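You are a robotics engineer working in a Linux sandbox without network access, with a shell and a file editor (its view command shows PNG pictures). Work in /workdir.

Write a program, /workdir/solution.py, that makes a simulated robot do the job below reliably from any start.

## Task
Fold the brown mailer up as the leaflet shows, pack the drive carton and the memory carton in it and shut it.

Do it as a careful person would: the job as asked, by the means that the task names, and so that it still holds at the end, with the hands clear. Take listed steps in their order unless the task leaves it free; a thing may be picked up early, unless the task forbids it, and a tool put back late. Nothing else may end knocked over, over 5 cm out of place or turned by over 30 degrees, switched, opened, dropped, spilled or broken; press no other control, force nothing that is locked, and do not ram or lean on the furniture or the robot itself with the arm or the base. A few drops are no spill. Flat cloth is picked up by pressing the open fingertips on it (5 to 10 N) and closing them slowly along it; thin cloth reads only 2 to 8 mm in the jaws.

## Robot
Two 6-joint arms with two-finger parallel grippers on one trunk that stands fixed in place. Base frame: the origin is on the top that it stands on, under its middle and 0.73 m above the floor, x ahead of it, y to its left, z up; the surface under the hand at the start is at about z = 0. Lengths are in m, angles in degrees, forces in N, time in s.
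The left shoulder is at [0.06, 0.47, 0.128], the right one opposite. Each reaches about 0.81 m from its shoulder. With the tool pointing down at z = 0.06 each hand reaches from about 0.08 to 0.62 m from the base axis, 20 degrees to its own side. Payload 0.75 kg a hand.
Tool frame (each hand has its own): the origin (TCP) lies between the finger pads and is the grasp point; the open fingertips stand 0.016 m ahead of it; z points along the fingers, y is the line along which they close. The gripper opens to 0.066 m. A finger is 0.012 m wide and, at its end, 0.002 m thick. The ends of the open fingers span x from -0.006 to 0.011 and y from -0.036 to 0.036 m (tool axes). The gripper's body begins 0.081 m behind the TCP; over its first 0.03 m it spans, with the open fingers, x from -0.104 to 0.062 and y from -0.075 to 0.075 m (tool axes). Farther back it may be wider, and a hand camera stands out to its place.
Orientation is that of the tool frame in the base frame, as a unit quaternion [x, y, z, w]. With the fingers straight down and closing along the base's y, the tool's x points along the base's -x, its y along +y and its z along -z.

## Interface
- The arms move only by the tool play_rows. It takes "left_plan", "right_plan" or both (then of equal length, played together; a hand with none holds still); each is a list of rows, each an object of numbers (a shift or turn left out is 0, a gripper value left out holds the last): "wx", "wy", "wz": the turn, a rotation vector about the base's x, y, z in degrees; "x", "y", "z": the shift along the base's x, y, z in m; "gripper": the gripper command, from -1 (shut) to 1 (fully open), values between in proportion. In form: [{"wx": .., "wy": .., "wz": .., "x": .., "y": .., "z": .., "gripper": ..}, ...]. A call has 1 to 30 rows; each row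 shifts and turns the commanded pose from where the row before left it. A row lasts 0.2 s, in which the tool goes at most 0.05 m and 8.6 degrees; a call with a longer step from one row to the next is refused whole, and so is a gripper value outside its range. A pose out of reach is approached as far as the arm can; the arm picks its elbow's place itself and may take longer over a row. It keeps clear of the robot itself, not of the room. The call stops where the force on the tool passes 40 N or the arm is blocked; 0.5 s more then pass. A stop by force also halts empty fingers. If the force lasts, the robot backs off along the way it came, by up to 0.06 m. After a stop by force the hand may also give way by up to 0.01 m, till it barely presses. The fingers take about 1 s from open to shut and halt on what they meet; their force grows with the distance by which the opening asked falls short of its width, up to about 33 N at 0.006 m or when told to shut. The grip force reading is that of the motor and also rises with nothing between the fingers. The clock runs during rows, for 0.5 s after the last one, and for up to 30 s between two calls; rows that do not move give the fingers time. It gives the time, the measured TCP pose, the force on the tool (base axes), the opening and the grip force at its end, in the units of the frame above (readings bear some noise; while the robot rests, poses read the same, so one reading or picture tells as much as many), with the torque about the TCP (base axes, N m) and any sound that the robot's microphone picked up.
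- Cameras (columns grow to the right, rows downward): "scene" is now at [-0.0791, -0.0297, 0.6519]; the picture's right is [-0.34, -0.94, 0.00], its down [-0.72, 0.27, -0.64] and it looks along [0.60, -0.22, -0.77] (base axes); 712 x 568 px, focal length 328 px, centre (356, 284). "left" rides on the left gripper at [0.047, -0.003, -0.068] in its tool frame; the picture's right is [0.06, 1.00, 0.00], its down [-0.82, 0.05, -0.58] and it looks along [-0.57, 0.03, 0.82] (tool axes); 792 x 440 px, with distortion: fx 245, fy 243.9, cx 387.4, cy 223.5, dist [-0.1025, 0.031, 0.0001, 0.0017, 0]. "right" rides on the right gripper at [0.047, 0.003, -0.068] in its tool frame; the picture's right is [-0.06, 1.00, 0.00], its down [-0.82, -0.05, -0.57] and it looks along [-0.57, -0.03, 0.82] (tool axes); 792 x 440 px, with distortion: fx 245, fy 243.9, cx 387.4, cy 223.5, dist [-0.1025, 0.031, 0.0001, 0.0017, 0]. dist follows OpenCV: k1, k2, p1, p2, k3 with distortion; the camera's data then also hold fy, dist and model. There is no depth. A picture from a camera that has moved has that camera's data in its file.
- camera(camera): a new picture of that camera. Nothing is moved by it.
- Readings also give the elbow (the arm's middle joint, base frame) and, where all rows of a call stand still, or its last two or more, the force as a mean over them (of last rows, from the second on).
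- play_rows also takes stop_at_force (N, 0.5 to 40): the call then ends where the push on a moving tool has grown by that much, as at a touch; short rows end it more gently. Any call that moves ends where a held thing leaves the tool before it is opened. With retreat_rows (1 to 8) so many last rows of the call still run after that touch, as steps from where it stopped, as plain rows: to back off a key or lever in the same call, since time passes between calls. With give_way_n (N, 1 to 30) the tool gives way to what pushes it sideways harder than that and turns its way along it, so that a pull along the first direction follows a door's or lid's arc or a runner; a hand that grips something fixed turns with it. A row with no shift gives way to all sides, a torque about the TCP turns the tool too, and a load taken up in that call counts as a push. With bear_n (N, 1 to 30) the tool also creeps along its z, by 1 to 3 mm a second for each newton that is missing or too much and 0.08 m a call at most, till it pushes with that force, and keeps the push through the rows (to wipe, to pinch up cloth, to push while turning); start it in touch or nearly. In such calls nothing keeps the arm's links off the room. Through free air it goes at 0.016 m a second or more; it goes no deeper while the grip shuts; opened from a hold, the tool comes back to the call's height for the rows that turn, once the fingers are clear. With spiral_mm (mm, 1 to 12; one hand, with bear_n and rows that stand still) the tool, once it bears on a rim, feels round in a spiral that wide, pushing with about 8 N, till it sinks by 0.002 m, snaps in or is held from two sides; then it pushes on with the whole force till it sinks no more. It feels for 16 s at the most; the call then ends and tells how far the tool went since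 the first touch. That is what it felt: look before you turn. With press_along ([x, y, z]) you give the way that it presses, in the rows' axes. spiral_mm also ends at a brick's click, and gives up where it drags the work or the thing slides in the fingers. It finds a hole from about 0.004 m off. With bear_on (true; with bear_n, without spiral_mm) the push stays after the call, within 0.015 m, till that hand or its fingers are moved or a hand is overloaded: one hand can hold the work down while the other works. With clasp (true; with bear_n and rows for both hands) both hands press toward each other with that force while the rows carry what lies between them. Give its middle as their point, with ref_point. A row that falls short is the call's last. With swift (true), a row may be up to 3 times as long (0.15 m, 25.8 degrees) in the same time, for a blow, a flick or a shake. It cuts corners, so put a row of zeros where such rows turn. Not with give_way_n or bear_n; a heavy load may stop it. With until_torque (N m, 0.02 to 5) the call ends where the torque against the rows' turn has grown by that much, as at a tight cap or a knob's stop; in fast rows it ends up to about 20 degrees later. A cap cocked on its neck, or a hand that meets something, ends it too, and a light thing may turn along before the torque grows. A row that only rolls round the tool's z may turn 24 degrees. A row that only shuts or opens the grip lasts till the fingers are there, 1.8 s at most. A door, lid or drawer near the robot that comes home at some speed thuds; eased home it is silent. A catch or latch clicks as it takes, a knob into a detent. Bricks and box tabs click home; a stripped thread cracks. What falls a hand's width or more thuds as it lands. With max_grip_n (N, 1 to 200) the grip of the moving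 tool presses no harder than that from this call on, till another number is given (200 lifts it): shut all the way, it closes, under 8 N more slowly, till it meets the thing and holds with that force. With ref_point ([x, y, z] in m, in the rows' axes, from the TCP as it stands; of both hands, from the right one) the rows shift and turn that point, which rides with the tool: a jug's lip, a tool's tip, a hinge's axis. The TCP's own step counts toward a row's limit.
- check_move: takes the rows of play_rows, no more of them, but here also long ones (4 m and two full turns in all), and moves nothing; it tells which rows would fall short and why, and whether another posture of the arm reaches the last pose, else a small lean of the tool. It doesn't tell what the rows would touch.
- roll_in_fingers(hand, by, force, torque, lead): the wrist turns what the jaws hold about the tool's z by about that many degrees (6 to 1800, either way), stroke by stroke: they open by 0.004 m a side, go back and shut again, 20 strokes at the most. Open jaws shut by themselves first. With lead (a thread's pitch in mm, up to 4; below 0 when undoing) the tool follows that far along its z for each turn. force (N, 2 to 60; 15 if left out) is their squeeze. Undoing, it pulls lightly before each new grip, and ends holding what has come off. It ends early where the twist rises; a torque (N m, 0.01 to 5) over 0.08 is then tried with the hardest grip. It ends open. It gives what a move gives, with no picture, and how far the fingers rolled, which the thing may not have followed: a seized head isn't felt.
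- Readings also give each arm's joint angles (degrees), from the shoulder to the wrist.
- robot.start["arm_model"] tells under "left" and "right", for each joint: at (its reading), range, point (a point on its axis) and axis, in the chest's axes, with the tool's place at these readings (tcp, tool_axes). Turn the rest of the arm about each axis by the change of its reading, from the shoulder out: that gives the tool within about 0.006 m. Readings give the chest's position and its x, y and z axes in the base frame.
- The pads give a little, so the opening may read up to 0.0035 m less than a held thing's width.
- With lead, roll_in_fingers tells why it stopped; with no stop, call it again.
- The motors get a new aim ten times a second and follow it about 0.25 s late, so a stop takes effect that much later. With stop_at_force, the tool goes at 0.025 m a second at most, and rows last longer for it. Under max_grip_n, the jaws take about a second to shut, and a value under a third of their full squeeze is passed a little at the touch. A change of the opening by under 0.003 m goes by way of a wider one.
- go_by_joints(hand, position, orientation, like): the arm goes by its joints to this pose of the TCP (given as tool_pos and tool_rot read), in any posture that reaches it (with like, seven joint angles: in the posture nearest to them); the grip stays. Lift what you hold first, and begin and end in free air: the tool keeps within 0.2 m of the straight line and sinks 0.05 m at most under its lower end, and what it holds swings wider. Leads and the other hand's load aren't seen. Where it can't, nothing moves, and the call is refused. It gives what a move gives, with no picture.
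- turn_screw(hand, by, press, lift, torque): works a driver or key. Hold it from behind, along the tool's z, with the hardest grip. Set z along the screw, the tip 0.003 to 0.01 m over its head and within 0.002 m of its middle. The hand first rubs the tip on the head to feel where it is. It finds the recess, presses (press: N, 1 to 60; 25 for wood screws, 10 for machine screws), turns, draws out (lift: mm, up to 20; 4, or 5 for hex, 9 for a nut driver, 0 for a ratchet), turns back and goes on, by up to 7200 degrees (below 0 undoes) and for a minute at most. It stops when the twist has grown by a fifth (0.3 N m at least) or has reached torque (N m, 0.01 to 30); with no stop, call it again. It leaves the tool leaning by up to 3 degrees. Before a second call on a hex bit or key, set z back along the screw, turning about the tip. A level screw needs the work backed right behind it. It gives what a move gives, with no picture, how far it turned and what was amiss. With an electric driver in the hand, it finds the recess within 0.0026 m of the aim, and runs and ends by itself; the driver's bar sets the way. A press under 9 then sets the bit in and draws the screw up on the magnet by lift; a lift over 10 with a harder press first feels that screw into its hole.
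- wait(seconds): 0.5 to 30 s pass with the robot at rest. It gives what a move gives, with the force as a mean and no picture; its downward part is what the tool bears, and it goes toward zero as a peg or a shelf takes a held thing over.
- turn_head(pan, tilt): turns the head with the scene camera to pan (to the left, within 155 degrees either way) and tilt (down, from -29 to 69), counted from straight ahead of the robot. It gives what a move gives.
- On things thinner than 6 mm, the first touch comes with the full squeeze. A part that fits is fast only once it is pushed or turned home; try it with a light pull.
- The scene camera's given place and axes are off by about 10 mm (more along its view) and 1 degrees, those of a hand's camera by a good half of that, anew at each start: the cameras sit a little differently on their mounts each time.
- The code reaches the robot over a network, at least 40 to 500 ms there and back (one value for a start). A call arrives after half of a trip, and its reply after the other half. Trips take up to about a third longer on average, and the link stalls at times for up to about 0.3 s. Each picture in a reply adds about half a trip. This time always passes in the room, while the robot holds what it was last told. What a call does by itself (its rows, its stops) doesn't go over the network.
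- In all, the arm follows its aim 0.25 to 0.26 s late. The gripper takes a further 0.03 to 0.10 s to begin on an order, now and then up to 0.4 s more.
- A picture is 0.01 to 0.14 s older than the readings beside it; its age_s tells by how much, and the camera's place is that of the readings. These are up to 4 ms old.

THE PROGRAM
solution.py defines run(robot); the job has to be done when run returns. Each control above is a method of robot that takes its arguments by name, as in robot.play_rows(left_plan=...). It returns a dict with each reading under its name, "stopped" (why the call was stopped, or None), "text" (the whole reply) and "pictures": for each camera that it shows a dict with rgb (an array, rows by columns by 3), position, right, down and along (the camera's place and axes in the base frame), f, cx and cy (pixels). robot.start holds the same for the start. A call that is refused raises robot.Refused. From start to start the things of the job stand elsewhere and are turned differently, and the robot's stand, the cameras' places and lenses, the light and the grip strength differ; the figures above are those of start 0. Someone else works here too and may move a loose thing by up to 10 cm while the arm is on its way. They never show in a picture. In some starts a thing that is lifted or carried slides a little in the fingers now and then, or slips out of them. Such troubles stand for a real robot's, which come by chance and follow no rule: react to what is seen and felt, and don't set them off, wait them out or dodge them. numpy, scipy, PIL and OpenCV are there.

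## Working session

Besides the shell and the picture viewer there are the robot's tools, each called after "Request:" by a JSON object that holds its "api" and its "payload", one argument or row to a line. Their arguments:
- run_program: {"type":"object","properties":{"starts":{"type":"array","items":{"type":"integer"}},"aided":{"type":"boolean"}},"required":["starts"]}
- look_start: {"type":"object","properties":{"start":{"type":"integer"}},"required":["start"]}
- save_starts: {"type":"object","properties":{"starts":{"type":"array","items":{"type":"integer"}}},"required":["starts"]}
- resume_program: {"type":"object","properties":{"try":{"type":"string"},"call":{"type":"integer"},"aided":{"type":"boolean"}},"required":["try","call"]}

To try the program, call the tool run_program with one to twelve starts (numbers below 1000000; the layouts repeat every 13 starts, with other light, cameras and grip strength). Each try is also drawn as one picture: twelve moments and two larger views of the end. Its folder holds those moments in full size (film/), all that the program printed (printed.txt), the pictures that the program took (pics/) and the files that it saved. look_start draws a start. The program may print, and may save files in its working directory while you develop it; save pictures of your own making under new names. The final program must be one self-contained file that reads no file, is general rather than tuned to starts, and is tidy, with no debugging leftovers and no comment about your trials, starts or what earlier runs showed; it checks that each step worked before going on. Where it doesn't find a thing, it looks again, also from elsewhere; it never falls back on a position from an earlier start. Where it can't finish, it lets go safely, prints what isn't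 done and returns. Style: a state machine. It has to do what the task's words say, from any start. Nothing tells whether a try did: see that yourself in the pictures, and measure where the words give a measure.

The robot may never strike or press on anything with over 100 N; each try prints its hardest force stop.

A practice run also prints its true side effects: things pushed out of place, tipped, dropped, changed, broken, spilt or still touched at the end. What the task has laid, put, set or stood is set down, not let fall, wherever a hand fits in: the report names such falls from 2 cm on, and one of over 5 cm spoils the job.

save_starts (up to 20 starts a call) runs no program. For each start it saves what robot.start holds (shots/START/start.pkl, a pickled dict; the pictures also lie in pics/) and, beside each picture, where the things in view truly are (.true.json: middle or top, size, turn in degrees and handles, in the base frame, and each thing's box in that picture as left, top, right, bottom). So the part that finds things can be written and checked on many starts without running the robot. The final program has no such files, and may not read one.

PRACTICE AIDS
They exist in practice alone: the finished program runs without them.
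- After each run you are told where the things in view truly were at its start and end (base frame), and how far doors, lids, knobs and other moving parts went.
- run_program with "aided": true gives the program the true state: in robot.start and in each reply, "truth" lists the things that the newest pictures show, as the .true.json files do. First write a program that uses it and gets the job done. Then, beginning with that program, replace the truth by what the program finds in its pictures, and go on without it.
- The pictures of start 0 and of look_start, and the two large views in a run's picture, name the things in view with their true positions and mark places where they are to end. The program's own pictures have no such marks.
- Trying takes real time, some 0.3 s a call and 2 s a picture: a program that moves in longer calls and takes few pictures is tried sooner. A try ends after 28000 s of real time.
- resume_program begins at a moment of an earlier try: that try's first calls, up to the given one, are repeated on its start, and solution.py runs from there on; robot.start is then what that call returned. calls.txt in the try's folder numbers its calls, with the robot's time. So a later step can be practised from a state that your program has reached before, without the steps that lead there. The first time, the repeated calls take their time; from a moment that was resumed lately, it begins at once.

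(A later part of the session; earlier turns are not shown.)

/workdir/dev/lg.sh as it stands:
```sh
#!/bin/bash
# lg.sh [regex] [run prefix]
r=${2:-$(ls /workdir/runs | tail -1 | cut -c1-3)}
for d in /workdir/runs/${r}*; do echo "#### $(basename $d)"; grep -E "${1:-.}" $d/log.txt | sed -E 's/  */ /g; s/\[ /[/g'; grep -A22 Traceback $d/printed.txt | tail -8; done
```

```bash
cd /workdir && cat src/see.py
```

```text
# ---------------------------------------------------------------- seeing

WAYS = 12      # so many directions of edges are told apart


@lru_cache(maxsize=None)
def edge_filters(size, width):
    """Spectra of filters, one for each direction: the real part answers to a line, the other to a step."""
    v, u = np.meshgrid(*(np.fft.fftfreq(count, width / count) for count in size), indexing="ij")
    filters = []
    for angle in np.arange(WAYS) * np.pi / WAYS:
        along, across = u * np.cos(angle) + v * np.sin(angle), v * np.cos(angle) - u * np.sin(angle)
        bell = np.exp(-np.minimum(across ** 2 / 2 + along ** 2 / 12, 50))
        step, line = bell * np.sin(1.6 * across), bell * np.cos(1.6 * across)
        step -= 0.5 * bell * across * (step * across).sum() / (bell * across ** 2).sum()
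        line -= bell * line.sum() / bell.sum()
        filters.append(fft2(np.complex64(line / np.abs(line).sum() + 1j * step / np.abs(step).sum())))
    return filters


def camera_of(picture):
    axes = np.c_[picture["right"], picture["down"], picture["along"]]
    return pose(picture["position"], Rotation.from_matrix(axes).as_matrix())


class View:
    """A picture, with maps of how well an edge of card in each direction would explain each pixel."""

    def __init__(self, picture):
        self.picture, self.rgb = picture, picture["rgb"]
        self.given = self.camera = camera_of(picture)
        logs = np.log(self.rgb.astype(np.float32) + 6)
        light, warmth = (logs[..., 0] + logs[..., 1]) / 2, logs[..., 0] - logs[..., 2]
        soft_light, soft_warmth = cv2.GaussianBlur(light, (0, 0), 1), cv2.GaussianBlur(warmth, (0, 0), 1)
        warm = soft_warmth > 0.55 * np.percentile(soft_warmth, 85)
        dark = soft_light < np.median(light[warm]) - np.where(warm, 1.1, 0.55)
        hidden = cv2.dilate(cv2.morphologyEx(np.uint8(dark), cv2.MORPH_OPEN, np.ones((3, 3))), np.ones((9, 9))) > 0
        bare = cv2.dilate(np.uint8(warm), np.ones((3, 3))) == 0
        width = 1.7 if "dist" in picture else 1.2
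        size = tuple(next_fast_len(count) for count in light.shape)
        light, warmth = fft2(light, size), fft2(warmth, size)
        energy = np.array([np.sqrt(np.abs(ifft2(light * fine)) ** 2 + ifft2(warmth * coarse).imag ** 2)
                           for fine, coarse in zip(edge_filters(size, width), edge_filters(size, 1.7 * width))])
        energy = energy[:, :warm.shape[0], :warm.shape[1]]
        self.hidden = np.pad(hidden[5:-5, 5:-5], 5, constant_values=True)
        usual = np.median(energy[:, ::3, ::3][:, (warm & ~self.hidden)[::3, ::3]])
        self.energy = np.uint8(np.minimum(energy * (8 / usual * ~(self.hidden | bare)).astype(np.float32), 255))
        self.maps = {}

    def worth(self, blur):
        """Log odds of an edge within so many pixels, in 64ths and from -2 on."""
        if blur not in self.maps:
            odds = np.uint8(128 + 64 * np.log(np.clip(np.arange(256) / (16 + 0.8 * blur), 0.6, 4)))
            layers = [cv2.LUT(cv2.dilate(layer, np.ones((blur // 2 * 2 + 1,) * 2)), odds) for layer in self.energy]
            self.maps[blur] = np.array([cv2.GaussianBlur(np.where(self.hidden, np.uint8(128), layer), (0, 0), 0.5 + 0.6 * blur)
                                        for layer in layers])
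        return self.maps[blur]

    def project(self, points):
        """Pixels of points given in the camera's frame."""
        picture = self.picture
        depth = np.maximum(points[..., 2], 1e-3)
        x, y = points[..., 0] / depth, points[..., 1] / depth
        if "dist" in picture:
            k1, k2, p1, p2 = map(float, picture["dist"][:4])
            square = x * x + y * y
            radial = 1 + k1 * square + k2 * square ** 2
            x, y = (x * radial + 2 * p1 * x * y + p2 * (square + 2 * x * x),
                    y * radial + 2 * p2 * x * y + p1 * (square + 2 * y * y))
        return np.stack([picture["f"] * x + picture["cx"], picture.get("fy", picture["f"]) * y + picture["cy"]], -1)

    def on_level(self, pixels, height):
        """Where on a level plane the pixels lie; far away for those above the horizon."""
        picture = self.picture
        lens = np.array([[picture["f"], 0, picture["cx"]], [0, picture.get("fy", picture["f"]), picture["cy"]], [0, 0, 1]])
        rays = cv2.undistortPoints(pixels[:, None], lens, np.array(picture.get("dist", np.zeros(5)), float))[:, 0]
        rays = np.c_[rays, np.ones(len(rays))] @ self.camera[:3, :3].T
        return self.camera[:2, 3] + rays[:, :2] * (height - self.camera[2, 3]) / np.minimum(rays[:, 2:], -1e-3)


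class Sketch:
    """The edges that one view should show, and how they move with the unknowns."""

    def __init__(self, view, models, steps):
        """models: the shape and the camera's pose as they stand, then after a step in each unknown."""
        self.view = view
        shape, camera = models[0]
        seen, spots = edges_seen(shape, camera[:3, 3])

        def in_camera(frames, camera, spots):
            frames = (np.linalg.inv(camera) @ frames)[PIECE_PANEL[seen]]
            return np.einsum("nij,nj->ni", frames[:, :3, :3], spots) + frames[:, :3, 3]

        frames = frames_of(shape)
        points = in_camera(frames, camera, spots)
        pixels = view.project(points)
        along = view.project(in_camera(frames, camera, spots + 0.005 * PIECE_ALONG[seen])) - pixels
        length = np.linalg.norm(along, axis=1)
        size = np.array(view.rgb.shape[1::-1])
        keep = (points[:, 2] > 0.03) & (length > 0.8) & (np.abs(pixels - size / 2) < size / 2 + 30).all(1)
        moved = [in_camera(frames if other is shape else frames_of(other), eye, spots) for other, eye in models[1:]]
        self.slopes = np.float32((np.reshape(moved, (len(moved), len(points), 3)) - points)[:, keep] / steps)
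        self.points, self.panels = np.float32(points[keep]), PIECE_PANEL[seen][keep]
        along = along[keep] / length[keep, None]
        self.across = along[:, ::-1] * [-1, 1]
        self.ways = np.round(np.arctan2(along[:, 1], along[:, 0]) / np.pi * WAYS).astype(int) % WAYS

    def pixels(self, changes):
        return self.view.project(self.points + np.tensordot(np.float32(changes), self.slopes, 1))

    def worth(self, changes, blur):
        """How well each piece fits the picture after each of the changes."""
        maps = self.view.worth(blur)
        u, v = np.moveaxis(np.clip(self.pixels(changes) + 0.5, 0, np.float32(maps.shape[:0:-1]) - 1).astype(int), -1, 0)
        return maps[self.ways, v, u] / np.float32(64) - 2

    def nearest_edges(self, reach):
        """For each piece the strongest edge within reach, in pixels across it, and a weight for it."""
        offsets = np.arange(-reach - 1, reach + 1.1)
        spots = self.view.project(self.points)[:, None] + offsets[:, None] * self.across[:, None]
        profile = np.zeros(spots.shape[:2])
        for way in set(self.ways):
            u, v = np.moveaxis(spots[self.ways == way], -1, 0)
            profile[self.ways == way] = map_coordinates(self.view.energy[way], [v, u], float, order=1) / 8
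        low, peak, high = profile[:, :-2], profile[:, 1:-1], profile[:, 2:]
        is_peak = (peak >= low) & (peak >= high) & (np.minimum(low, high) > 0)
        best = np.arange(len(peak)), (is_peak * np.minimum(peak, 8) / (1 + (offsets[1:-1] / reach) ** 2)).argmax(1)
        low, peak, high = low[best], peak[best], high[best]
        shift = offsets[1:-1][best[1]] + 0.5 * (low - high) / np.minimum(low - 2 * peak + high, -1e-6)
        return shift * is_peak[best], is_peak[best] * np.clip((peak - 1.5) / 3, 0, 1)


def sketches(views, model, values):
    """model(values) gives the shape and the camera's pose for each view; values count standard deviations."""
    step = 0.02
    models = [model(values)] + [model(values + step * unit) for unit in np.eye(len(values))]
    return [Sketch(view, [each[index] for each in models], step) for index, view in enumerate(views)]


def linearised(misfits, values):
    """The misfits at some values, and how they grow with each."""
    here = misfits(values)
    return here, np.transpose([misfits(values + 0.1 * unit) - here for unit in np.eye(len(values))]) / 0.1


def no_misfits(_):
    return np.zeros(0)


def search(views, model, values, blurs, width=1.0, misfits=no_misfits, count=1500):
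    """Evolves a crowd of guesses toward the values that fit the pictures best."""
    random = np.random.default_rng(0)
    scatter = width * np.eye(len(values))
    for blur in blurs:
        drawn, origin = sketches(views, model, values), values
        here, growth = linearised(misfits, values)
        for _ in range(3):
            crowd = values + random.standard_normal((count, len(values))) @ scatter
            worth = sum(sketch.worth(crowd - origin, blur).sum(1) for sketch in drawn) - (crowd ** 2).sum(1)
            worth -= ((here + (crowd - origin) @ growth.T) ** 2).sum(1)
            best = crowd[np.argsort(-worth)[:count // 40]]
            weights = np.log(len(best) + 1) - np.log(np.arange(len(best)) + 1)
            values = weights @ best / weights.sum()
            spread = np.cov((best - values).T).reshape(scatter.shape)
            scatter = np.linalg.cholesky(0.75 * spread + 0.25 * scatter.T @ scatter).T
    return values


def refine(views, model, values, reaches=(3, 2, 2), misfits=no_misfits):
    """Draws the model onto the nearest edges."""
    for reach in reaches:
        slopes, shifts, weights = [], [], []
        for sketch in sketches(views, model, values):
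            shift, weight = sketch.nearest_edges(reach)
            moves = sketch.pixels(0.1 * np.eye(len(values))) - sketch.view.project(sketch.points)
            slopes.append((moves * sketch.across).sum(2).T / 0.1)
            shifts.append(shift)
            weights.append(weight)
        slopes, shifts, weights = map(np.concatenate, (slopes, shifts, weights))
        here, growth = linearised(misfits, values)
        change = np.zeros(len(values))
        for _ in range(8):
            trust = 0.5 * weights / (1 + ((shifts - slopes @ change) / (0.4 * reach)) ** 2)
            normal = slopes.T @ (trust[:, None] * slopes) + growth.T @ growth + np.eye(len(values))
            change = np.linalg.solve(normal, slopes.T @ (trust * shifts) - growth.T @ here - values)
        values = values + change
    return values


def evidence(views, shape, blur=0):
    """The log odds of each piece of a shape that the views should show."""
    worth = np.concatenate([Sketch(view, [(shape, view.camera)], 1).worth(np.zeros(0), blur) for view in views])
    return worth[worth != 0]


def agreement(views, shape):
    """About 1 where the views show the shape, and near 0 where they do not."""
    worth = evidence(views, shape)
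    return worth.sum() / max(len(worth), 40)


def fit_shape(views, shape, spread, doubts=no_misfits):
    """The shape near the given one that fits the views, and a score for it. Spread tells how far each
    measure may be off; doubts gives a shape's misfits with what else is known, in standard deviations."""
    def varied(values):
        return {**shape, **{name: shape.get(name, 0) + value * spread[name] for name, value in zip(spread, values)}}

    def model(values):
        other = varied(values)
        return [(other, view.camera) for view in views]

    def misfits(values):
        return doubts(varied(values))

    start = least_squares(lambda values: np.r_[values, misfits(values)], np.zeros(len(spread)), ftol=0.01).x
    fits = [refine(views, model, values, misfits=misfits)
            for values in (start, search(views, model, start, (7, 4, 3, 2), 1.3, misfits), search(views, model, start, (3, 2), 0.7, misfits))]
    scores = [evidence(views, varied(values)).sum() - (np.r_[values, misfits(values)] ** 2).sum() for values in fits]
    return varied(fits[np.argmax(scores)]), max(scores)


def hunt_shape(views, shape, reach, swing):
    """The likeliest places of a shape anywhere within reach (mm) and swing (degrees) of the given one."""
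    steps = np.arange(-reach, reach + 1, 7.0)
    shifts = np.array([(x, y) for x in steps for y in steps])
    found = []
    for yaw in shape["yaw"] + np.arange(-swing, swing + 1, 3.0):
        turned = {**shape, "yaw": yaw}
        models = [turned, {**turned, "x": shape["x"] + 1}, {**turned, "y": shape["y"] + 1}]
        worth = sum(Sketch(view, [(each, view.camera) for each in models], 1).worth(shifts, 3).sum(1) for view in views)
        x, y = shifts[worth.argmax()]
        found.append((worth.max(), {**turned, "x": shape["x"] + x, "y": shape["y"] + y}))
    return [each for _, each in sorted(found, key=lambda pair: -pair[0])[:3]]


def find_carton(view, carton, heights):
    """The frame of a carton's foot, x along it, from its colour; None if the view does not show it whole."""
    hue, saturation, value = np.moveaxis(cv2.cvtColor(cv2.GaussianBlur(view.rgb, (0, 0), 0.8), cv2.COLOR_RGB2HSV), -1, 0)
    mask = np.uint8((np.abs(hue.astype(int) - carton.hue) < 20) & (saturation > 95) & (value > 35))
    v, u = np.nonzero(cv2.morphologyEx(mask, cv2.MORPH_OPEN, np.ones((2, 2))))
    if len(u) < 40:
        return None
    points = view.on_level(np.c_[u, v] - 0.5, heights + carton.height / 2000)
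    points = points[np.linalg.norm(points - [0.25, -0.1], axis=1) < 0.5]
    for reach in (0.1, 0.075):
        if len(points) < 40:
            return None
        points = points[np.linalg.norm(points - np.median(points, 0), axis=1) < reach]
    middle, size, yaw = cv2.minAreaRect(np.float32(points * 1000))
    if not (-6 < max(size) - carton.length < 22 and -8 < min(size) - carton.width < 22):
        return None
    return pose((0, 0, heights)) @ on_table(*np.divide(middle, 1000), yaw + 90 * (size[1] > size[0]))


def nudge(values, shift, degrees):
    """A small move, from six values that count so many mm and degrees."""
    return pose(values[:3] * shift / 1000, spin(np.radians(values[3:6] * degrees)))


def fingertip_corners(views):
    """Pixels of the two corners of each open fingertip."""
    light = np.median([view.rgb.max(2) for view in views], 0).astype(np.float32)
    light = cv2.resize(light, None, fx=4, fy=4)[400:1040, 800:2340]
    dark = np.uint8(light < np.mean(np.percentile(light, [10, 70])))
    fingers = sorted(cv2.findContours(dark, cv2.RETR_EXTERNAL, cv2.CHAIN_APPROX_NONE)[0], key=cv2.contourArea)[-2:]
    if len(fingers) < 2:
        raise Failed("the fingertips do not show in the hand's pictures")
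    corners = []
    for finger, inward in zip(sorted(fingers, key=lambda finger: finger[:, 0, 0].mean()), (1, -1)):
        finger = finger[:, 0] + [800, 400]
        corners += [finger[np.argmax(finger @ [0.45 * inward, -1])], finger[np.argmax(finger @ [inward, 0.1])]]
    return (np.array(corners) + 0.5) / 4 - 0.5


class Eyes:
    """The three cameras, and what is known of their errors."""
    FINGERTIPS = np.array([(x, y, 0.016) for y in (-0.033, 0.033) for x in (0.008, -0.002)])

    def __init__(self, rig):
        self.rig = rig
        self.mounts = {hand: np.linalg.inv(arm.reading) @ camera_of(rig.robot.start["pictures"][hand])
                       for hand, arm in rig.arms.items()}
        self.errors = {name: np.eye(4) for name in ("scene", *HANDS)}

    def view(self, name):
        view = View(self.rig.call("camera", camera=name)["pictures"][name])
        view.name = name
        if name in HANDS:
            arm = self.rig.arms[name]
            view.joints = arm.solve(view.given @ np.linalg.inv(self.mounts[name]), arm.read_joints)
        view.camera = self.camera(view, {hand: arm.offset for hand, arm in self.rig.arms.items()}, self.errors)
        return view

    def camera(self, view, offsets, errors):
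        if view.name not in HANDS:
            return view.given @ errors[view.name]
        tool = self.rig.arms[view.name].chain(view.joints + offsets[view.name])[0]
        return tool @ self.mounts[view.name] @ errors[view.name]

    def calibrate(self, views, blank):
        """Finds the errors of joints and cameras from views of the flat blank, and gives its place."""
        def unpack(values):
            shape = {name: blank[name] + value * size for name, value, size in zip(("x", "y", "yaw"), values, (12, 12, 2))}
            offsets = {hand: np.radians(part * [1, 1, 1, 2, 2, 3.5]) for hand, part in zip(HANDS, values[3:15].reshape(2, 6))}
            errors = {name: nudge(part, size, size / 9) for name, part, size in zip(self.errors, values[15:].reshape(3, 6), (9, 5, 5))}
            return shape, offsets, errors

        def model(values):
            shape, offsets, errors = unpack(values)
            return [(shape, self.camera(view, offsets, errors)) for view in views]

        def fingertip_misses(values):
            errors = unpack(values)[2]
            return np.ravel([view.project(apply(np.linalg.inv(self.mounts[hand] @ errors[hand]), self.FINGERTIPS)) - pixels
                             for hand, (view, pixels) in fingertips.items()])

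        def misses(values):
            apart = [np.linalg.inv(found) @ np.linalg.inv(box_of(shape)) @ camera for found, (shape, camera) in zip(alone, model(values))]
            return np.r_[np.ravel([np.r_[each[:3, 3] / 0.002, spin_of(each[:3, :3]) / 0.007] for each in apart]),
                         fingertip_misses(values), values / 2]

        by_hand = {hand: [view for view in views if view.name == hand] for hand in HANDS}
        fingertips = {hand: (own[0], fingertip_corners(own)) for hand, own in by_hand.items()}
        alone = [np.linalg.inv(box_of(blank)) @ self.register(view, blank) for view in views]
        values = least_squares(misses, np.zeros(33), loss="cauchy", f_scale=2, ftol=1e-3).x
        values = refine(views, model, values, (5, 3, 2, 2), lambda values: 2.5 * fingertip_misses(values))
        shape, offsets, self.errors = unpack(values)
        for hand, arm in self.rig.arms.items():
            arm.offset = offsets[hand]
            arm.aim = arm.joints
        for view in views:
            view.camera = self.camera(view, offsets, self.errors)
        return shape

    @staticmethod
    def register(view, shape):
        """Where the camera must be for one view to show the shape."""
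        blurs, degrees = ((20, 12, 7, 4), 2.5) if view.name in HANDS else ((5, 3), 0.7)

        def model(values):
            return [(shape, view.camera @ nudge(values, 9, degrees))]

        values = refine([view], model, search([view], model, np.zeros(6), blurs))
        view.maps.clear()
        return model(values)[0][1]
```

Request:
{"api": "resume_program", "payload": {
  "try": "076_start8",
  "call": 66,
  "aided": true
}}

```text
start 8: the program ran to its end; ended at 448 s after 169 calls; force stops 2, the hardest at 40 N; side effects: mailer right side is still touched; mailer right inner is still touched; mailer left side is still touched; mailer left inner is still touched; picture: runs/082_start8/film.png
truly, at the start (base frame, m): brown mailer middle [0.331, 0.002, 0.002], turned 82.0 degrees; drive carton middle [0.315, -0.391, 0.013], turned 81.0 degrees; brown mailer inside top [0.327, 0.003, 0.003], turned 82.0 degrees; memory carton middle [0.216, -0.375, 0.013], turned 81.0 degrees; order tray middle [0.266, -0.383, 0.006], turned 81.0 degrees; brown mailer right inner wall middle [0.357, 0.2, 0.002], turned to 0.0 degrees (shut 90.0, open 0.0); brown mailer left inner wall middle [0.304, -0.195, 0.002], turned to 0.0 degrees (shut 90.0, open 0.0); brown mailer left wall top middle [0.309, -0.161, 0.002], turned to 0.0 degrees (shut 90.0, open 0.0); brown mailer right wall top middle [0.353, 0.166, 0.002], turned to 0.0 degrees (shut 90.0, open 0.0); brown mailer left outer wall middle [0.313, -0.127, 0.002], turned to -0.0 degrees (shut 90.0, open 0.0); brown mailer right outer wall middle [0.348, 0.131, 0.002], turned to -0.0 degrees (shut 90.0, open 0.0); brown mailer left front ear middle [0.403, -0.13, 0.002], turned to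 -0.0 degrees (shut 90.0, open 0.0); brown mailer right front ear middle [0.435, 0.11, 0.002], turned to -0.0 degrees (shut 90.0, open 0.0); brown mailer right back ear middle [0.259, 0.134, 0.002], turned to 0.0 degrees (shut 90.0, open 0.0); brown mailer left back ear middle [0.226, -0.106, 0.002], turned to 0.0 degrees (shut 90.0, open 0.0)
truly, at the end (base frame, m): brown mailer middle [0.323, 0.039, 0.073], turned 88.0 degrees; drive carton middle [0.315, -0.391, 0.013], turned 81.0 degrees; brown mailer inside top [0.321, 0.039, 0.069], turned 88.0 degrees; memory carton middle [0.216, -0.375, 0.013], turned 81.0 degrees; brown mailer left outer wall middle [0.288, -0.058, 0.07], turned to 89.7 degrees (shut 90.0, open 0.0); brown mailer left inner wall middle [0.286, -0.052, 0.07], turned to 101.1 degrees (shut 90.0, open 0.0); brown mailer right wall top middle [0.263, 0.136, 0.083], turned to 78.5 degrees (shut 90.0, open 0.0); brown mailer right inner wall middle [0.294, 0.131, 0.081], turned to 100.7 degrees (shut 90.0, open 0.0); brown mailer right outer wall middle [0.296, 0.138, 0.081], turned to 89.6 degrees (shut 90.0, open 0.0); brown mailer right front ear middle [0.297, 0.133, 0.117], turned to 89.5 degrees (shut 90.0, open 0.0); brown mailer left back ear middle [0.287, -0.053, 0.037], turned to 89.5 degrees (shut 90.0, open 0.0); brown mailer left front ear middle [0.289, -0.057, 0.106], turned to 89.5 degrees (shut 90.0, open 0.0); brown mailer left wall top middle [0.256, -0.054, 0.073], turned to 79.2 degrees (shut 90.0, open 0.0); brown mailer right back ear middle [0.294, 0.137, 0.048], turned to 89.5 degrees (shut 90.0, open 0.0); brown mailer right lid wing middle [0.203, 0.157, 0.03], turned to 0.8 degrees (shut 90.0, open 0.0); brown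 mailer front wall middle [0.297, 0.036, 0.137], turned to 84.0 degrees (shut 90.0, open 0.0)
truly, parts that move: brown mailer right inner wall turns from 90 (shut) to 0 (open) degrees: 0 at the start, 0 to 109.6 on the way, 100.7 at the end; brown mailer left inner wall turns from 90 (shut) to 0 (open) degrees: 0 at the start, 0 to 107.1 on the way, 101.1 at the end; brown mailer left wall top turns from 90 (shut) to 0 (open) degrees: 0 at the start, 0 to 94.2 on the way, 79.2 at the end; brown mailer right wall top turns from 90 (shut) to 0 (open) degrees: 0 at the start, 0 to 88.8 on the way, 78.5 at the end; brown mailer left outer wall turns from 90 (shut) to 0 (open) degrees: -0 at the start, -0.3 to 90.4 on the way, 89.7 at the end; brown mailer right outer wall turns from 90 (shut) to 0 (open) degrees: -0 at the start, -4.2 to 90.4 on the way, 89.6 at the end; brown mailer left front ear turns from 90 (shut) to 0 (open) degrees: -0 at the start, -0.7 to 165.7 on the way, 89.5 at the end; brown mailer right front ear turns from 90 (shut) to 0 (open) degrees: -0 at the start, -0 to 150.9 on the way, 89.5 at the end
set_down: a hand does not get where it should: stopped in row 3 (left hand): the force on the tool passed its limit at 40 N
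```

```bash
cd /workdir && dev/lg.sh . 082
```

```text
#### 082_start8
resumed 081_start8 66 off 1.5
66 == grip_front clock 138
68 mv grip_front+4 L[88 65 63] e[2 -2 0] F[1 0 -7] o66.1
69 look grip_front+4 fit 1.11 (260 59 y12.3 t0 l0 r0) err [0 -1 0] [0 0 0]
70 mv grip_front+4 L[85 69 61] e[-1 1 -1] F[6 -12 -4] o66.1
71 mv grip_front+5 L[85 42 22] e[-1 -3 4] F[-6 10 3] o66.1
72 mv grip_front+6 L[64 40 32] e[7 -5 16] F[10 -11 7] o1.8/31
73 look grip_front+8 fit 1.12 (265 60 y12.4 t0 l0 r0) err [0 0 0] [0 0 0] F=91/90
73 == raise_back clock 149
74 mv raise_back+3 L[147 9 31] e[-3 -7 15] r[-2 0 0] F[-12 10 11] o2.2/32
75 look raise_back+4 fit 1.18 (350 56 y3.9 t0 l-0 r0) err [0 -1 0] [0 0 0] F=88/88
78 mv raise_back+6 R[-113 -80 21] e[1 0 1] F[-2 -2 -8] o0.1
79 mv raise_back+7 R[-110 -77 7] e[2 5 19] F[-6 -6 21] o0.1
80 mv raise_back+8 L[25 51 106] e[7 3 0] r[0 0 1] F[15 -10 0] o2.0/31
81 mv raise_back+9 L[40 46 102] e[16 -2 10] r[-2 -1 1] F[10 -9 -1] o2.1/31
82 mv raise_back+10 L[80 46 1] e[23 -2 -7] r[-1 -2 2] F[21 7 -2] o2.6/32
83 mv raise_back+11 R[43 -230 84] e[7 0 -1] F[-2 12 -3] o0.1
84 mv raise_back+13 L[69 40 65] e[26 -8 2] r[-3 -2 3] F[25 4 0] o3.0/31
85 mv raise_back+14 L[5 43 -131] e[5 -3 -4] r[0 0 1] F[3 11 9] o2.0/31
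86 mv raise_back+15 L[28 42 -89] e[15 -6 7] r[-1 -1 2] F[4 11 18] o2.0/31
87 mv raise_back+16 L[-4 45 32] e[8 -4 17] r[-2 -2 1] F[14 -9 7] o1.8/31
88 look raise_back+17 fit 1.18 (312 60 y0.7 t0 l0 r0) err [1 -1 0] [0 0 0] F=93/93 B=44/44
88 == fold_ears clock 183
90 mv fold_ears+17 R[78 -126 41] e[0 1 -2] F[-5 -3 -7] o0.1
91 mv fold_ears+19 R[34 -62 36] e[-3 0 -2] F[-15 -17 4] o0.1
92 mv fold_ears+20 R[23 -168 47] e[-2 2 -3] F[12 9 -7] o0.1
94 look fold_ears+21 fit 1.18 (310 60 y1.4 t-0 l-1 r0) err [1 0 -1] [0 0 0] r.fe=86/86
97 mv fold_ears+17 R[-115 -127 16] e[-2 1 0] F[-17 -17 7] o0.1
99 mv fold_ears+19 R[-71 -63 38] e[0 -1 -4] F[10 13 -6] o0.1
100 mv fold_ears+20 R[-28 -169 48] e[-3 1 -2] F[10 10 -7] o0.1
102 look fold_ears+21 fit 1.19 (308 61 y1.0 t-0 l-1 r-0) err [1 0 -2] [0 0 0] B=35/35 r.be=79/78
103 mv fold_ears+23 R[43 -253 119] e[3 -3 -1] F[-2 -1 -10] o0.1
103 == lay_back clock 222
104 mv lay_back+3 L[88 37 106] e[-4 -3 0] r[-1 1 -1] F[12 -12 0] o1.8/31
105 true (385 59 y1.7 t39 l0 r1) F=76 B=39
106 mv lay_back+4 L[29 36 87] e[-1 -5 7] r[-2 0 -1] F[6 -2 3] o1.8/31
107 true (412 54 y1.1 t82 l5 r-0) F=83 B=78 Lid=3
108 mv lay_back+5 L[54 36 21] e[13 -6 4] r[-2 -1 1] F[13 0 1] o1.8/31
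109 true (413 52 y1.1 t81 l0 r-0) F=87 B=81 Lid=1
110 look lay_back+6 fit 1.22 (403 54 y1.4 t80 l0 r1) err [0 0 1] [0 1 0]
111 mv lay_back+8 L[59 41 30] e[15 -7 5] r[-3 -1 1] F[14 -6 1] o1.8/32
112 true (413 51 y0.6 t81 l0 r-0)
113 mv lay_back+9 L[65 39 28] e[17 -8 2] r[-2 -1 2] F[-3 3 1] o1.8/31
114 true (412 52 y1.1 t79 l1 r-0) F=81 B=79
115 mv lay_back+9 L[63 38 28] e[21 -8 3] r[-3 -2 1] F[16 -7 -2] o2.1/31
116 true (411 51 y0.6 t78 l-0 r-0) F=84
117 look lay_back+9 fit 1.25 (402 53 y1.0 t78 l0 r0) err [0 -1 0] [1 0 0]
117 == raise_side clock 240
119 mv raise_side+9 R[37 -198 -27] e[2 2 -2] F[-4 -4 6] o0.1
120 mv raise_side+12 R[34 -199 -6] e[-3 -1 -1] F[3 10 -18] o0.1
121 mv raise_side+12 R[34 -194 30] e[-3 0 0] F[3 10 -17] o0.1
122 mv raise_side+12 R[35 -178 61] e[-2 0 0] F[0 8 -12] o0.1
123 mv raise_side+12 R[35 -151 80] e[-2 -1 -1] F[3 9 -15] o0.1
124 mv raise_side+12 R[38 -106 87] e[1 1 1] F[-4 -13 10] o0.1
125 mv raise_side+13 R[34 -175 68] e[-1 0 -2] F[1 11 -12] o0.1
126 look raise_side+14 fit 1.22 (401 53 y1.0 t78 l-0 r1) err [0 -1 0] [1 0 0] r.S=43/44
127 mv raise_side+17 L[48 41 58] e[20 -9 7] r[-3 -2 1] F[20 -4 1] o2.3/31
128 look raise_side+17 fit 1.12 (399 53 y0.8 t90 l1 r0) err [1 -1 1] [0 1 0] F=91/84 B=91/90 r.be=87/87 r.S=38/44
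128 == roll_inner clock 260
130 mv roll_inner+6 L[56 42 33] e[21 -8 4] r[-3 -2 1] F[17 -1 -2] o2.4/30 R[-5 -191 43] e[0 1 1] F[8 2 -3] o49.8
131 true (410 52 y0.6 t92 l1 r-0) r.S=46 r.top=8 r.in=7
132 mv roll_inner+9 L[56 41 33] e[21 -8 4] r[-3 -2 2] F[18 0 -1] o2.4/31 R[-4 -120 63] e[1 0 0] F[7 -13 3] o49.3
133 true (408 52 y0.6 t91 l1 r-0) l.S=-1 r.fe=90 r.be=90 r.S=89 r.top=6 r.in=4
134 look roll_inner+10 fit 1.18 (400 53 y0.6 t90 l0 r0) err [0 -1 -1] [0 1 0] F=92/84
135 mv roll_inner+11 L[57 41 32] e[21 -8 3] r[-3 -2 1] F[18 1 -2] o2.4/31 R[-7 -78 59] e[-2 -1 0] F[7 -23 5] o51.2
136 true (408 53 y0.6 t90 l1 r-0) r.top=66 r.in=23
137 look roll_inner+12 fit 1.19 (400 53 y0.4 t90 l0 r0) err [0 -2 0] [0 0 0] F=92/86
138 !! roll_inner+13 stopped in row 6 (right hand): the held thing left the tool []
139 mv roll_inner+13 L[58 43 27] e[22 -6 -2] r[-1 -1 3] F[18 16 0] o2.4/31 R[-10 -80 32] e[1 2 2] F[-1 -6 3] o36.8
140 true (415 61 y4.6 t90 l-1 r-0) r.top=70 r.in=58
141 look roll_inner+14 fit 1.20 (406 61 y4.3 t89 l0 r0) err [1 -1 0] [0 1 0] F=91/87 r.top=70/77 r.in=58/38
145 mv roll_inner+15 L[57 41 31] e[22 -6 -4] r[0 -1 4] F[16 9 -4] o2.5/31 R[-15 -86 12] e[3 3 0] F[14 -5 11] o24.4
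146 true (420 68 y9.2 t90 l1 r-0) l.S=-4 r.top=92 r.in=69
147 mv roll_inner+16 L[57 36 36] e[22 -11 2] r[-2 -1 4] F[14 7 -1] o2.5/31 R[-25 -100 26] e[-7 -5 -6] F[-3 13 -5] o11.1/1
148 true (417 61 y7.5 t91 l1 r-0) l.S=-2 r.top=75 r.in=105
149 look roll_inner+17 fit 1.20 (407 62 y7.4 t89 l0 r0) err [1 -1 0] [0 2 0] F=91/86 r.in=105/100
150 mv seat_tabs+3 L[57 40 34] e[22 -12 2] r[-2 -1 4] F[15 3 -3] o2.5/30 R[-24 -95 33] e[-7 -5 -5] F[0 11 -4] o8.5/31
151 true (416 60 y7.5 t91 l1 r-0) r.top=73 r.in=107
152 mv seat_tabs+4 L[57 40 34] e[22 -12 2] r[-2 -1 4] F[17 4 -1] o2.5/31 R[-24 -96 33] e[-7 -6 -5] F[-1 10 -4] o9.3/10
153 true (416 60 y7.5 t91 l1 r-0)
154 !! seat_tabs+6 ['heard: click, click']
154 mv seat_tabs+6 L[57 39 35] e[22 -12 3] r[-2 -1 4] F[15 3 -2] o2.5/31 R[-25 -99 33] e[-1 0 -2] F[10 -16 9] o20.4
155 true (416 59 y7.5 t91 l1 r-0) r.top=80 r.in=101
156 mv seat_tabs+8 L[57 38 36] e[22 -13 4] r[-2 -1 4] F[15 4 -1] o2.5/31 R[-40 -103 29] e[-15 -7 -5] F[-10 19 -6] o20.7
157 true (415 57 y6.9 t91 l1 r-0)
157 == hand_over clock 303
159 mv hand_over+2 R[-9 -94 15] e[1 0 1] F[-4 5 -1] o24.2
160 mv hand_over+3 R[-10 -96 14] e[0 -2 0] F[0 6 -3] o8.0/31
161 mv hand_over+5 L[45 40 37] e[9 -12 5] r[-2 1 3] F[4 -1 -1] o39.7
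162 mv hand_over+6 L[37 100 99] e[-1 6 0] r[0 -1 -1] F[-11 -9 -1] o39.7
163 mv hand_over+7 L[98 194 109] e[8 -6 -1] r[1 0 0] F[-7 -2 1] o0.0
164 look hand_over+9 fit 1.21 (404 62 y7.6 t90 l1 r1) err [1 -1 0] [0 1 -1] F=91/86
165 mv hand_over+11 R[-45 -139 66] e[6 3 -2] r[-1 -1 0] F[2 -4 5] o8.2/31
166 look hand_over+12 fit 1.27 (313 2 y-0.9 t-0 l1 r0) err [1 0 -1] [0 1 0]
166 == fold_ears clock 321
168 mv fold_ears+17 L[-94 127 41] e[0 -1 0] F[-9 7 3] o0.0
169 mv fold_ears+19 L[-41 64 36] e[-1 1 -3] F[5 -1 5] o0.0
170 mv fold_ears+20 L[-28 168 50] e[-3 -2 0] F[10 -6 -5] o0.0
172 look fold_ears+21 fit 1.16 (309 2 y-0.9 t-2 l1 r-0) err [-1 -1 -2] [0 3 0] l.fe=40/43 l.be=78/0 l.S=0/0
174 mv fold_ears+17 L[-96 128 38] e[-2 0 -3] F[2 0 6] o0.0
175 mv fold_ears+19 L[-38 62 37] e[2 0 -2] F[8 -4 0] o0.0
176 mv fold_ears+20 L[-26 169 50] e[-1 -1 0] F[11 -5 -5] o0.0
178 look fold_ears+21 fit 1.14 (310 3 y-0.9 t-1 l1 r-0) err [-1 0 -1] [0 1 0] l.fe=35/43 l.be=82/0
179 mv fold_ears+17 L[-91 128 42] e[1 0 0] F[-7 8 4] o0.0
180 mv fold_ears+19 L[-38 65 36] e[0 3 -2] F[0 3 -1] o0.0
181 mv fold_ears+20 L[-26 170 49] e[-1 0 -1] F[10 -4 -5] o0.0
183 look fold_ears+21 fit 1.19 (311 3 y-0.7 t-1 l-1 r-0) err [0 0 -2] [0 1 0] l.be=84/74
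184 mv fold_ears+17 L[84 128 39] e[3 0 -1] F[-11 7 3] o0.0
186 mv fold_ears+19 L[41 62 40] e[0 0 0] F[-11 9 3] o0.0
187 mv fold_ears+20 L[24 169 49] e[-1 -1 -1] F[11 -7 -7] o0.0
189 look fold_ears+21 fit 1.15 (315 2 y-1.6 t-0 l-0 r-0) err [2 -1 -1] [0 0 0] F=84/86 l.fe=80/82
190 mv fold_ears+23 L[38 248 122] e[-2 -2 2] F[1 1 -9] o0.0
190 == lay_back clock 378
191 mv lay_back+11 R[17 -93 51] e[-2 2 7] r[1 -1 0] F[2 4 6] o8.0/32
192 true (404 1 y-0.6 t85 l-0 r0)
193 look lay_back+12 fit 1.21 (395 4 y-0.4 t83 l-0 r0) err [1 1 -1] [0 2 0]
193 == raise_side clock 382
194 mv raise_side+9 L[31 201 -26] e[-4 1 -1] F[5 0 -1] o0.0
195 mv raise_side+12 L[31 198 -5] e[-6 0 0] F[1 -6 -15] o0.0
196 mv raise_side+12 L[33 196 31] e[-4 2 1] F[2 -6 -14] o0.0
197 mv raise_side+12 L[34 181 61] e[-3 3 0] F[1 -6 -12] o0.0
198 mv raise_side+12 L[33 154 78] e[-4 4 -2] F[0 -5 -13] o0.0
199 mv raise_side+12 L[35 110 83] e[-2 3 -3] F[-1 11 8] o0.0
200 mv raise_side+13 L[33 173 72] e[-2 -2 2] F[-2 -8 -10] o0.0
201 look raise_side+14 fit 1.25 (394 6 y0.7 t85 l-1 r-0) err [0 2 -1] [1 0 0] l.S=43/44
202 mv raise_side+17 R[-11 -97 16] e[8 2 1] r[0 0 -1] F[7 7 -1] o8.0/31
203 mv raise_side+17 R[-11 -96 11] e[14 3 0] r[0 -1 -1] F[15 1 4] o8.0/31
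204 look raise_side+17 fit 1.19 (398 6 y0.0 t90 l0 r-0) err [1 2 -1] [1 0 0]
204 == roll_inner clock 401
206 mv roll_inner+6 L[-5 191 44] e[0 -1 2] F[4 -2 1] o49.2 R[-11 -97 13] e[14 3 0] r[1 -1 -1] F[16 0 4] o8.3/31
207 true (405 2 y-0.6 t90 l-1 r0) l.fe=82 l.be=87 l.S=52
208 mv roll_inner+9 L[-1 118 64] e[3 -3 1] F[7 10 2] o49.2 R[-11 -97 13] e[14 3 0] r[0 -1 -1] F[14 -2 3] o8.3/31
209 true (405 2 y-0.6 t90 l-1 r0) l.fe=90 l.be=90 l.S=90
210 look roll_inner+10 fit 1.23 (397 4 y-0.3 t89 l0 r-1) err [1 0 -1] [0 1 1]
211 mv roll_inner+11 L[-5 77 54] e[0 0 -5] F[6 17 3] o51.3 R[-12 -96 11] e[14 3 -1] r[0 -1 -1] F[15 -3 2] o8.2/31
212 true (410 -0 y-2.9 t90 l1 r1) l.top=72 l.in=11
213 look roll_inner+12 fit 1.21 (401 3 y-2.5 t88 l0 r-0) err [1 2 0] [0 2 1] l.top=72/67 l.in=11/19
214 mv roll_inner+13 L[-8 80 25] e[4 -2 -5] F[7 15 9] o37.6 R[-12 -100 8] e[14 0 -5] r[-1 -1 -2] F[14 -3 -1] o9.3/30
215 true (423 -13 y-9.2 t89 l-0 r0) l.top=89 l.in=30
216 look roll_inner+14 fit 1.23 (413 -5 y-7.6 t87 l1 r0) err [2 3 2] [2 2 0] l.top=89/82 l.in=34/41
220 mv roll_inner+15 L[-19 87 13] e[-1 -1 1] F[-8 -18 1] o24.3 R[-11 -98 12] e[14 1 -6] r[-1 -1 -2] F[12 0 -3] o9.3/32
221 true (424 -13 y-9.2 t89 l1 r1) l.top=85 l.in=81
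222 mv roll_inner+16 L[-18 96 29] e[0 1 -3] F[-9 -20 -6] o12.6 R[-11 -94 16] e[14 5 -2] r[0 -1 -2] F[11 2 -3] o8.7/31
223 true (416 -2 y-5.1 t90 l2 r1) l.top=70 l.in=108
224 look roll_inner+17 fit 1.21 (408 -1 y-5.5 t89 l0 r0) err [-1 -1 -2] [0 1 0] l.top=70/78 l.in=108/100
225 mv seat_tabs+3 L[-17 97 21] e[0 2 -1] F[-4 -16 -2] o8.4/31 R[-11 -94 14] e[14 6 -1] r[1 -1 -2] F[11 3 -1] o8.7/31
226 true (415 -1 y-5.1 t90 l2 r1)
227 mv seat_tabs+4 L[-16 97 21] e[0 2 -1] F[-2 -11 -3] o9.1/11 R[-11 -93 14] e[14 6 -1] r[1 -1 -2] F[11 3 -2] o8.7/31
228 true (415 -0 y-5.1 t90 l2 r1)
229 !! seat_tabs+6 ['heard: click, click']
229 mv seat_tabs+6 L[-14 100 21] e[3 -4 -2] F[1 7 7] o17.0 R[-11 -93 14] e[14 6 -1] r[0 -1 -2] F[10 3 -3] o8.7/31
230 true (415 1 y-4.6 t90 l4 r2) l.top=80 l.in=101
231 mv seat_tabs+8 L[-17 103 16] e[-1 6 -5] F[-9 -15 -3] o20.8 R[-11 -93 14] e[14 6 -1] r[1 -1 -2] F[10 3 -2] o8.6/31
232 true (414 1 y-4.6 t90 l2 r1)
232 == set_down clock 443
233 mv set_down+2 L[10 99 70] e[-1 0 -4] F[-12 -20 -9] o21.0
234 !! set_down+3 stopped in row 3 (left hand): the force on the tool passed its limit at 40 N []
235 !! set_down+3 stopped in row 3 (left hand): the force on the tool passed its limit at 40 N []
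PRINT set_down: a hand does not get where it should: stopped in row 3 (left hand): the force on the tool passed its limit at 40 N
235 == end clock 447
```

View /workdir/runs/082_start8/film.png

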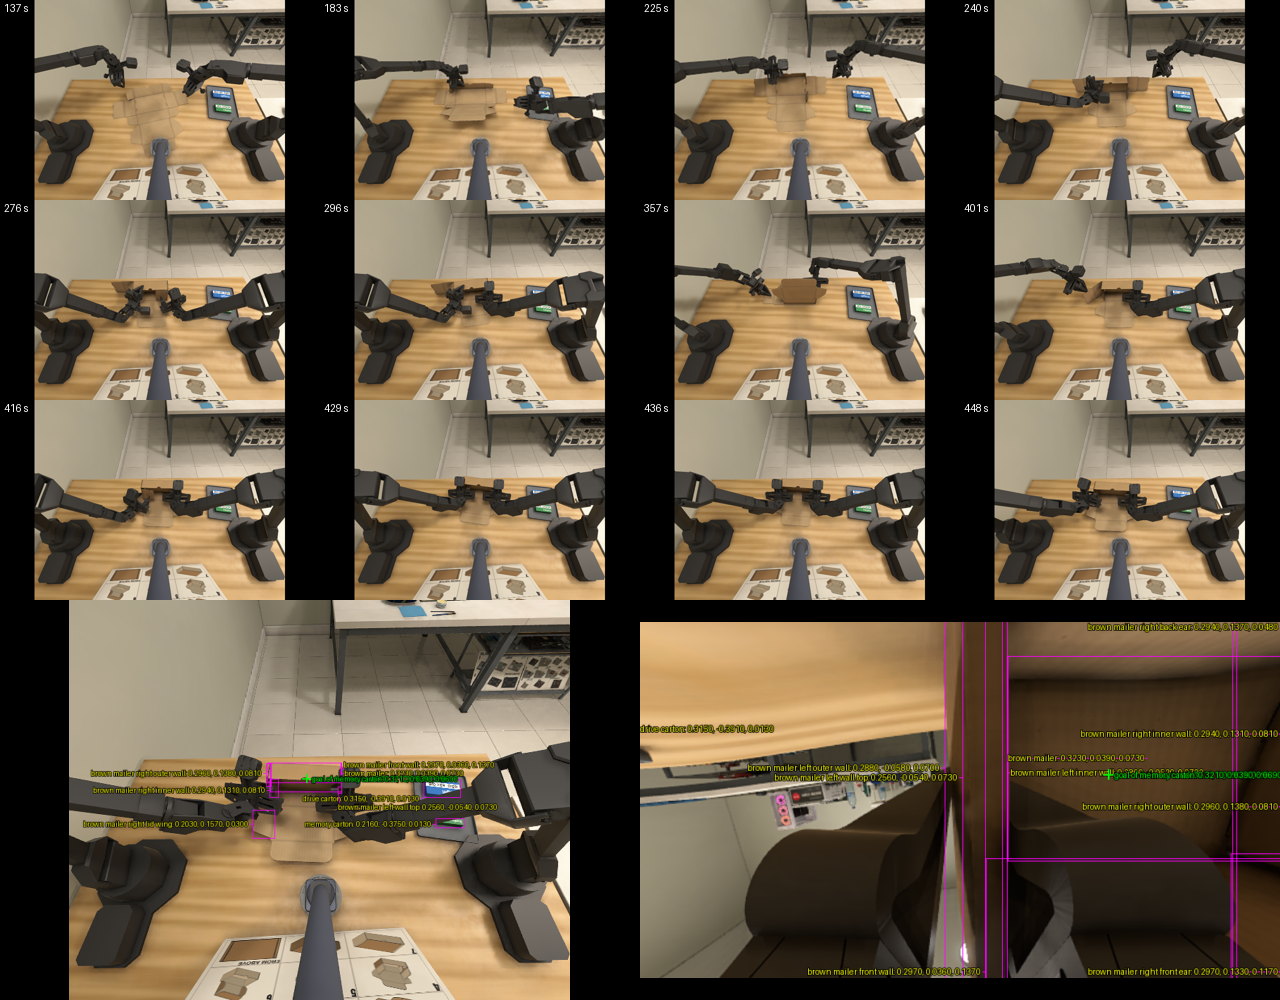

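```bash
cd /workdir && cat dev/lk.py && python3 dev/lk.py 82 172
```

```text
"""replays a look offline: lk.py run_dir call"""
import sys; sys.path.insert(0,'/workdir/dev')
from vt import *
def get(run,n):
    d=pickle.load(open(glob.glob('/workdir/runs/%s*/look_%03d.pkl'%(run,n))[0],'rb')); R=glob.glob('/workdir/runs/%s*'%run)[0]
    cams=[int(l.split()[0]) for l in open(R+'/calls.txt') if 'camera' in l]; fs=sorted(f for f in glob.glob(R+'/pics/*.png') if '/000_' not in f)
    if 'cameras' in d: fs=fs[len(fs)-len(cams):] if len(fs)>len(cams) else fs
    k=len(d.get('cameras',[])) or 1+len(d['hands']); ck=sorted(glob.glob(R+'/ck_*.pkl'),key=lambda f:int(f.split('_')[-1][:-4])); n0=int(ck[0].split('_')[-1][:-4]); cams=[c for c in cams if c>n0]
    i=cams.index(n); fs=fs[len(fs)-len(cams):]; views=[S.View(load(f)) for f in fs[i-k+1:i+1]]
    for j,v in enumerate(views):
        if 'cameras' in d: v.camera=d['cameras'][j]
        elif j==0: v.camera=v.given@d['errors']['scene']
        else:
            h=d['hands'][j-1]; a=S.Arm.__new__(S.Arm); a.__dict__.update(pickle.load(open(ck[-1],'rb'))[2][h]); v.camera=a.chain(d['joints'][h]+a.offset)[0]@d['mounts'][h]@d['errors'][h]
    return d,views
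if __name__=='__main__':
    d,views=get(sys.argv[1],int(sys.argv[2])); T={**d['shape'],**{k:v for k,v in d['true'].items() if k in S.CREASES}}
    print(d['where'],'fit',S.agreement(views,d['shape']),'true',S.agreement(views,T))
    for name,angles in (d['scan'] or {}).items():
        for v in views: print(name,[(a,int(S.evidence([v],{**d['shape'],name:a},2).sum())) for a in angles])
    mont([draw(v,s,1.2) for s in (d['shape'],T) for v in views],len(views))Traceback (most recent call last):
  File "/workdir/dev/lk.py", line 17, in <module>
    d,views=get(sys.argv[1],int(sys.argv[2])); T={**d['shape'],**{k:v for k,v in d['true'].items() if k in S.CREASES}}
            ~~~^^^^^^^^^^^^^^^^^^^^^^^^^^^^^^
  File "/workdir/dev/lk.py", line 5, in get
    d=pickle.load(open(glob.glob('/workdir/runs/%s*/look_%03d.pkl'%(run,n))[0],'rb')); R=glob.glob('/workdir/runs/%s*'%run)[0]
                       ~~~~~~~~~~~~~~~~~~~~~~~~~~~~~~~~~~~~~~~~~~~~~~~~~~~~^^^
IndexError: list index out of range
```

```bash
cd /workdir && python3 dev/lk.py 082 172
```

```text
fold_ears+21 fit 1.1574404 true 1.1138318
('back ear', 1) [(0, 201), (4, 201), (8, 202), (12, 203), (16, 204), (20, 205), (24, 205), (28, 203), (32, 201), (36, 201), (40, 200), (44, 199), (48, 199), (52, 200), (56, 199), (60, 200), (64, 199), (68, 199), (72, 199), (76, 193), (80, 194), (84, 194), (88, 194), (92, 194), (96, 194)]
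('back ear', 1) [(0, 154), (4, 129), (8, 122), (12, 117), (16, 118), (20, 119), (24, 118), (28, 120), (32, 120), (36, 121), (40, 121), (44, 121), (48, 123), (52, 125), (56, 124), (60, 126), (64, 125), (68, 124), (72, 122), (76, 118), (80, 115), (84, 114), (88, 113), (92, 112), (96, 112)]
```

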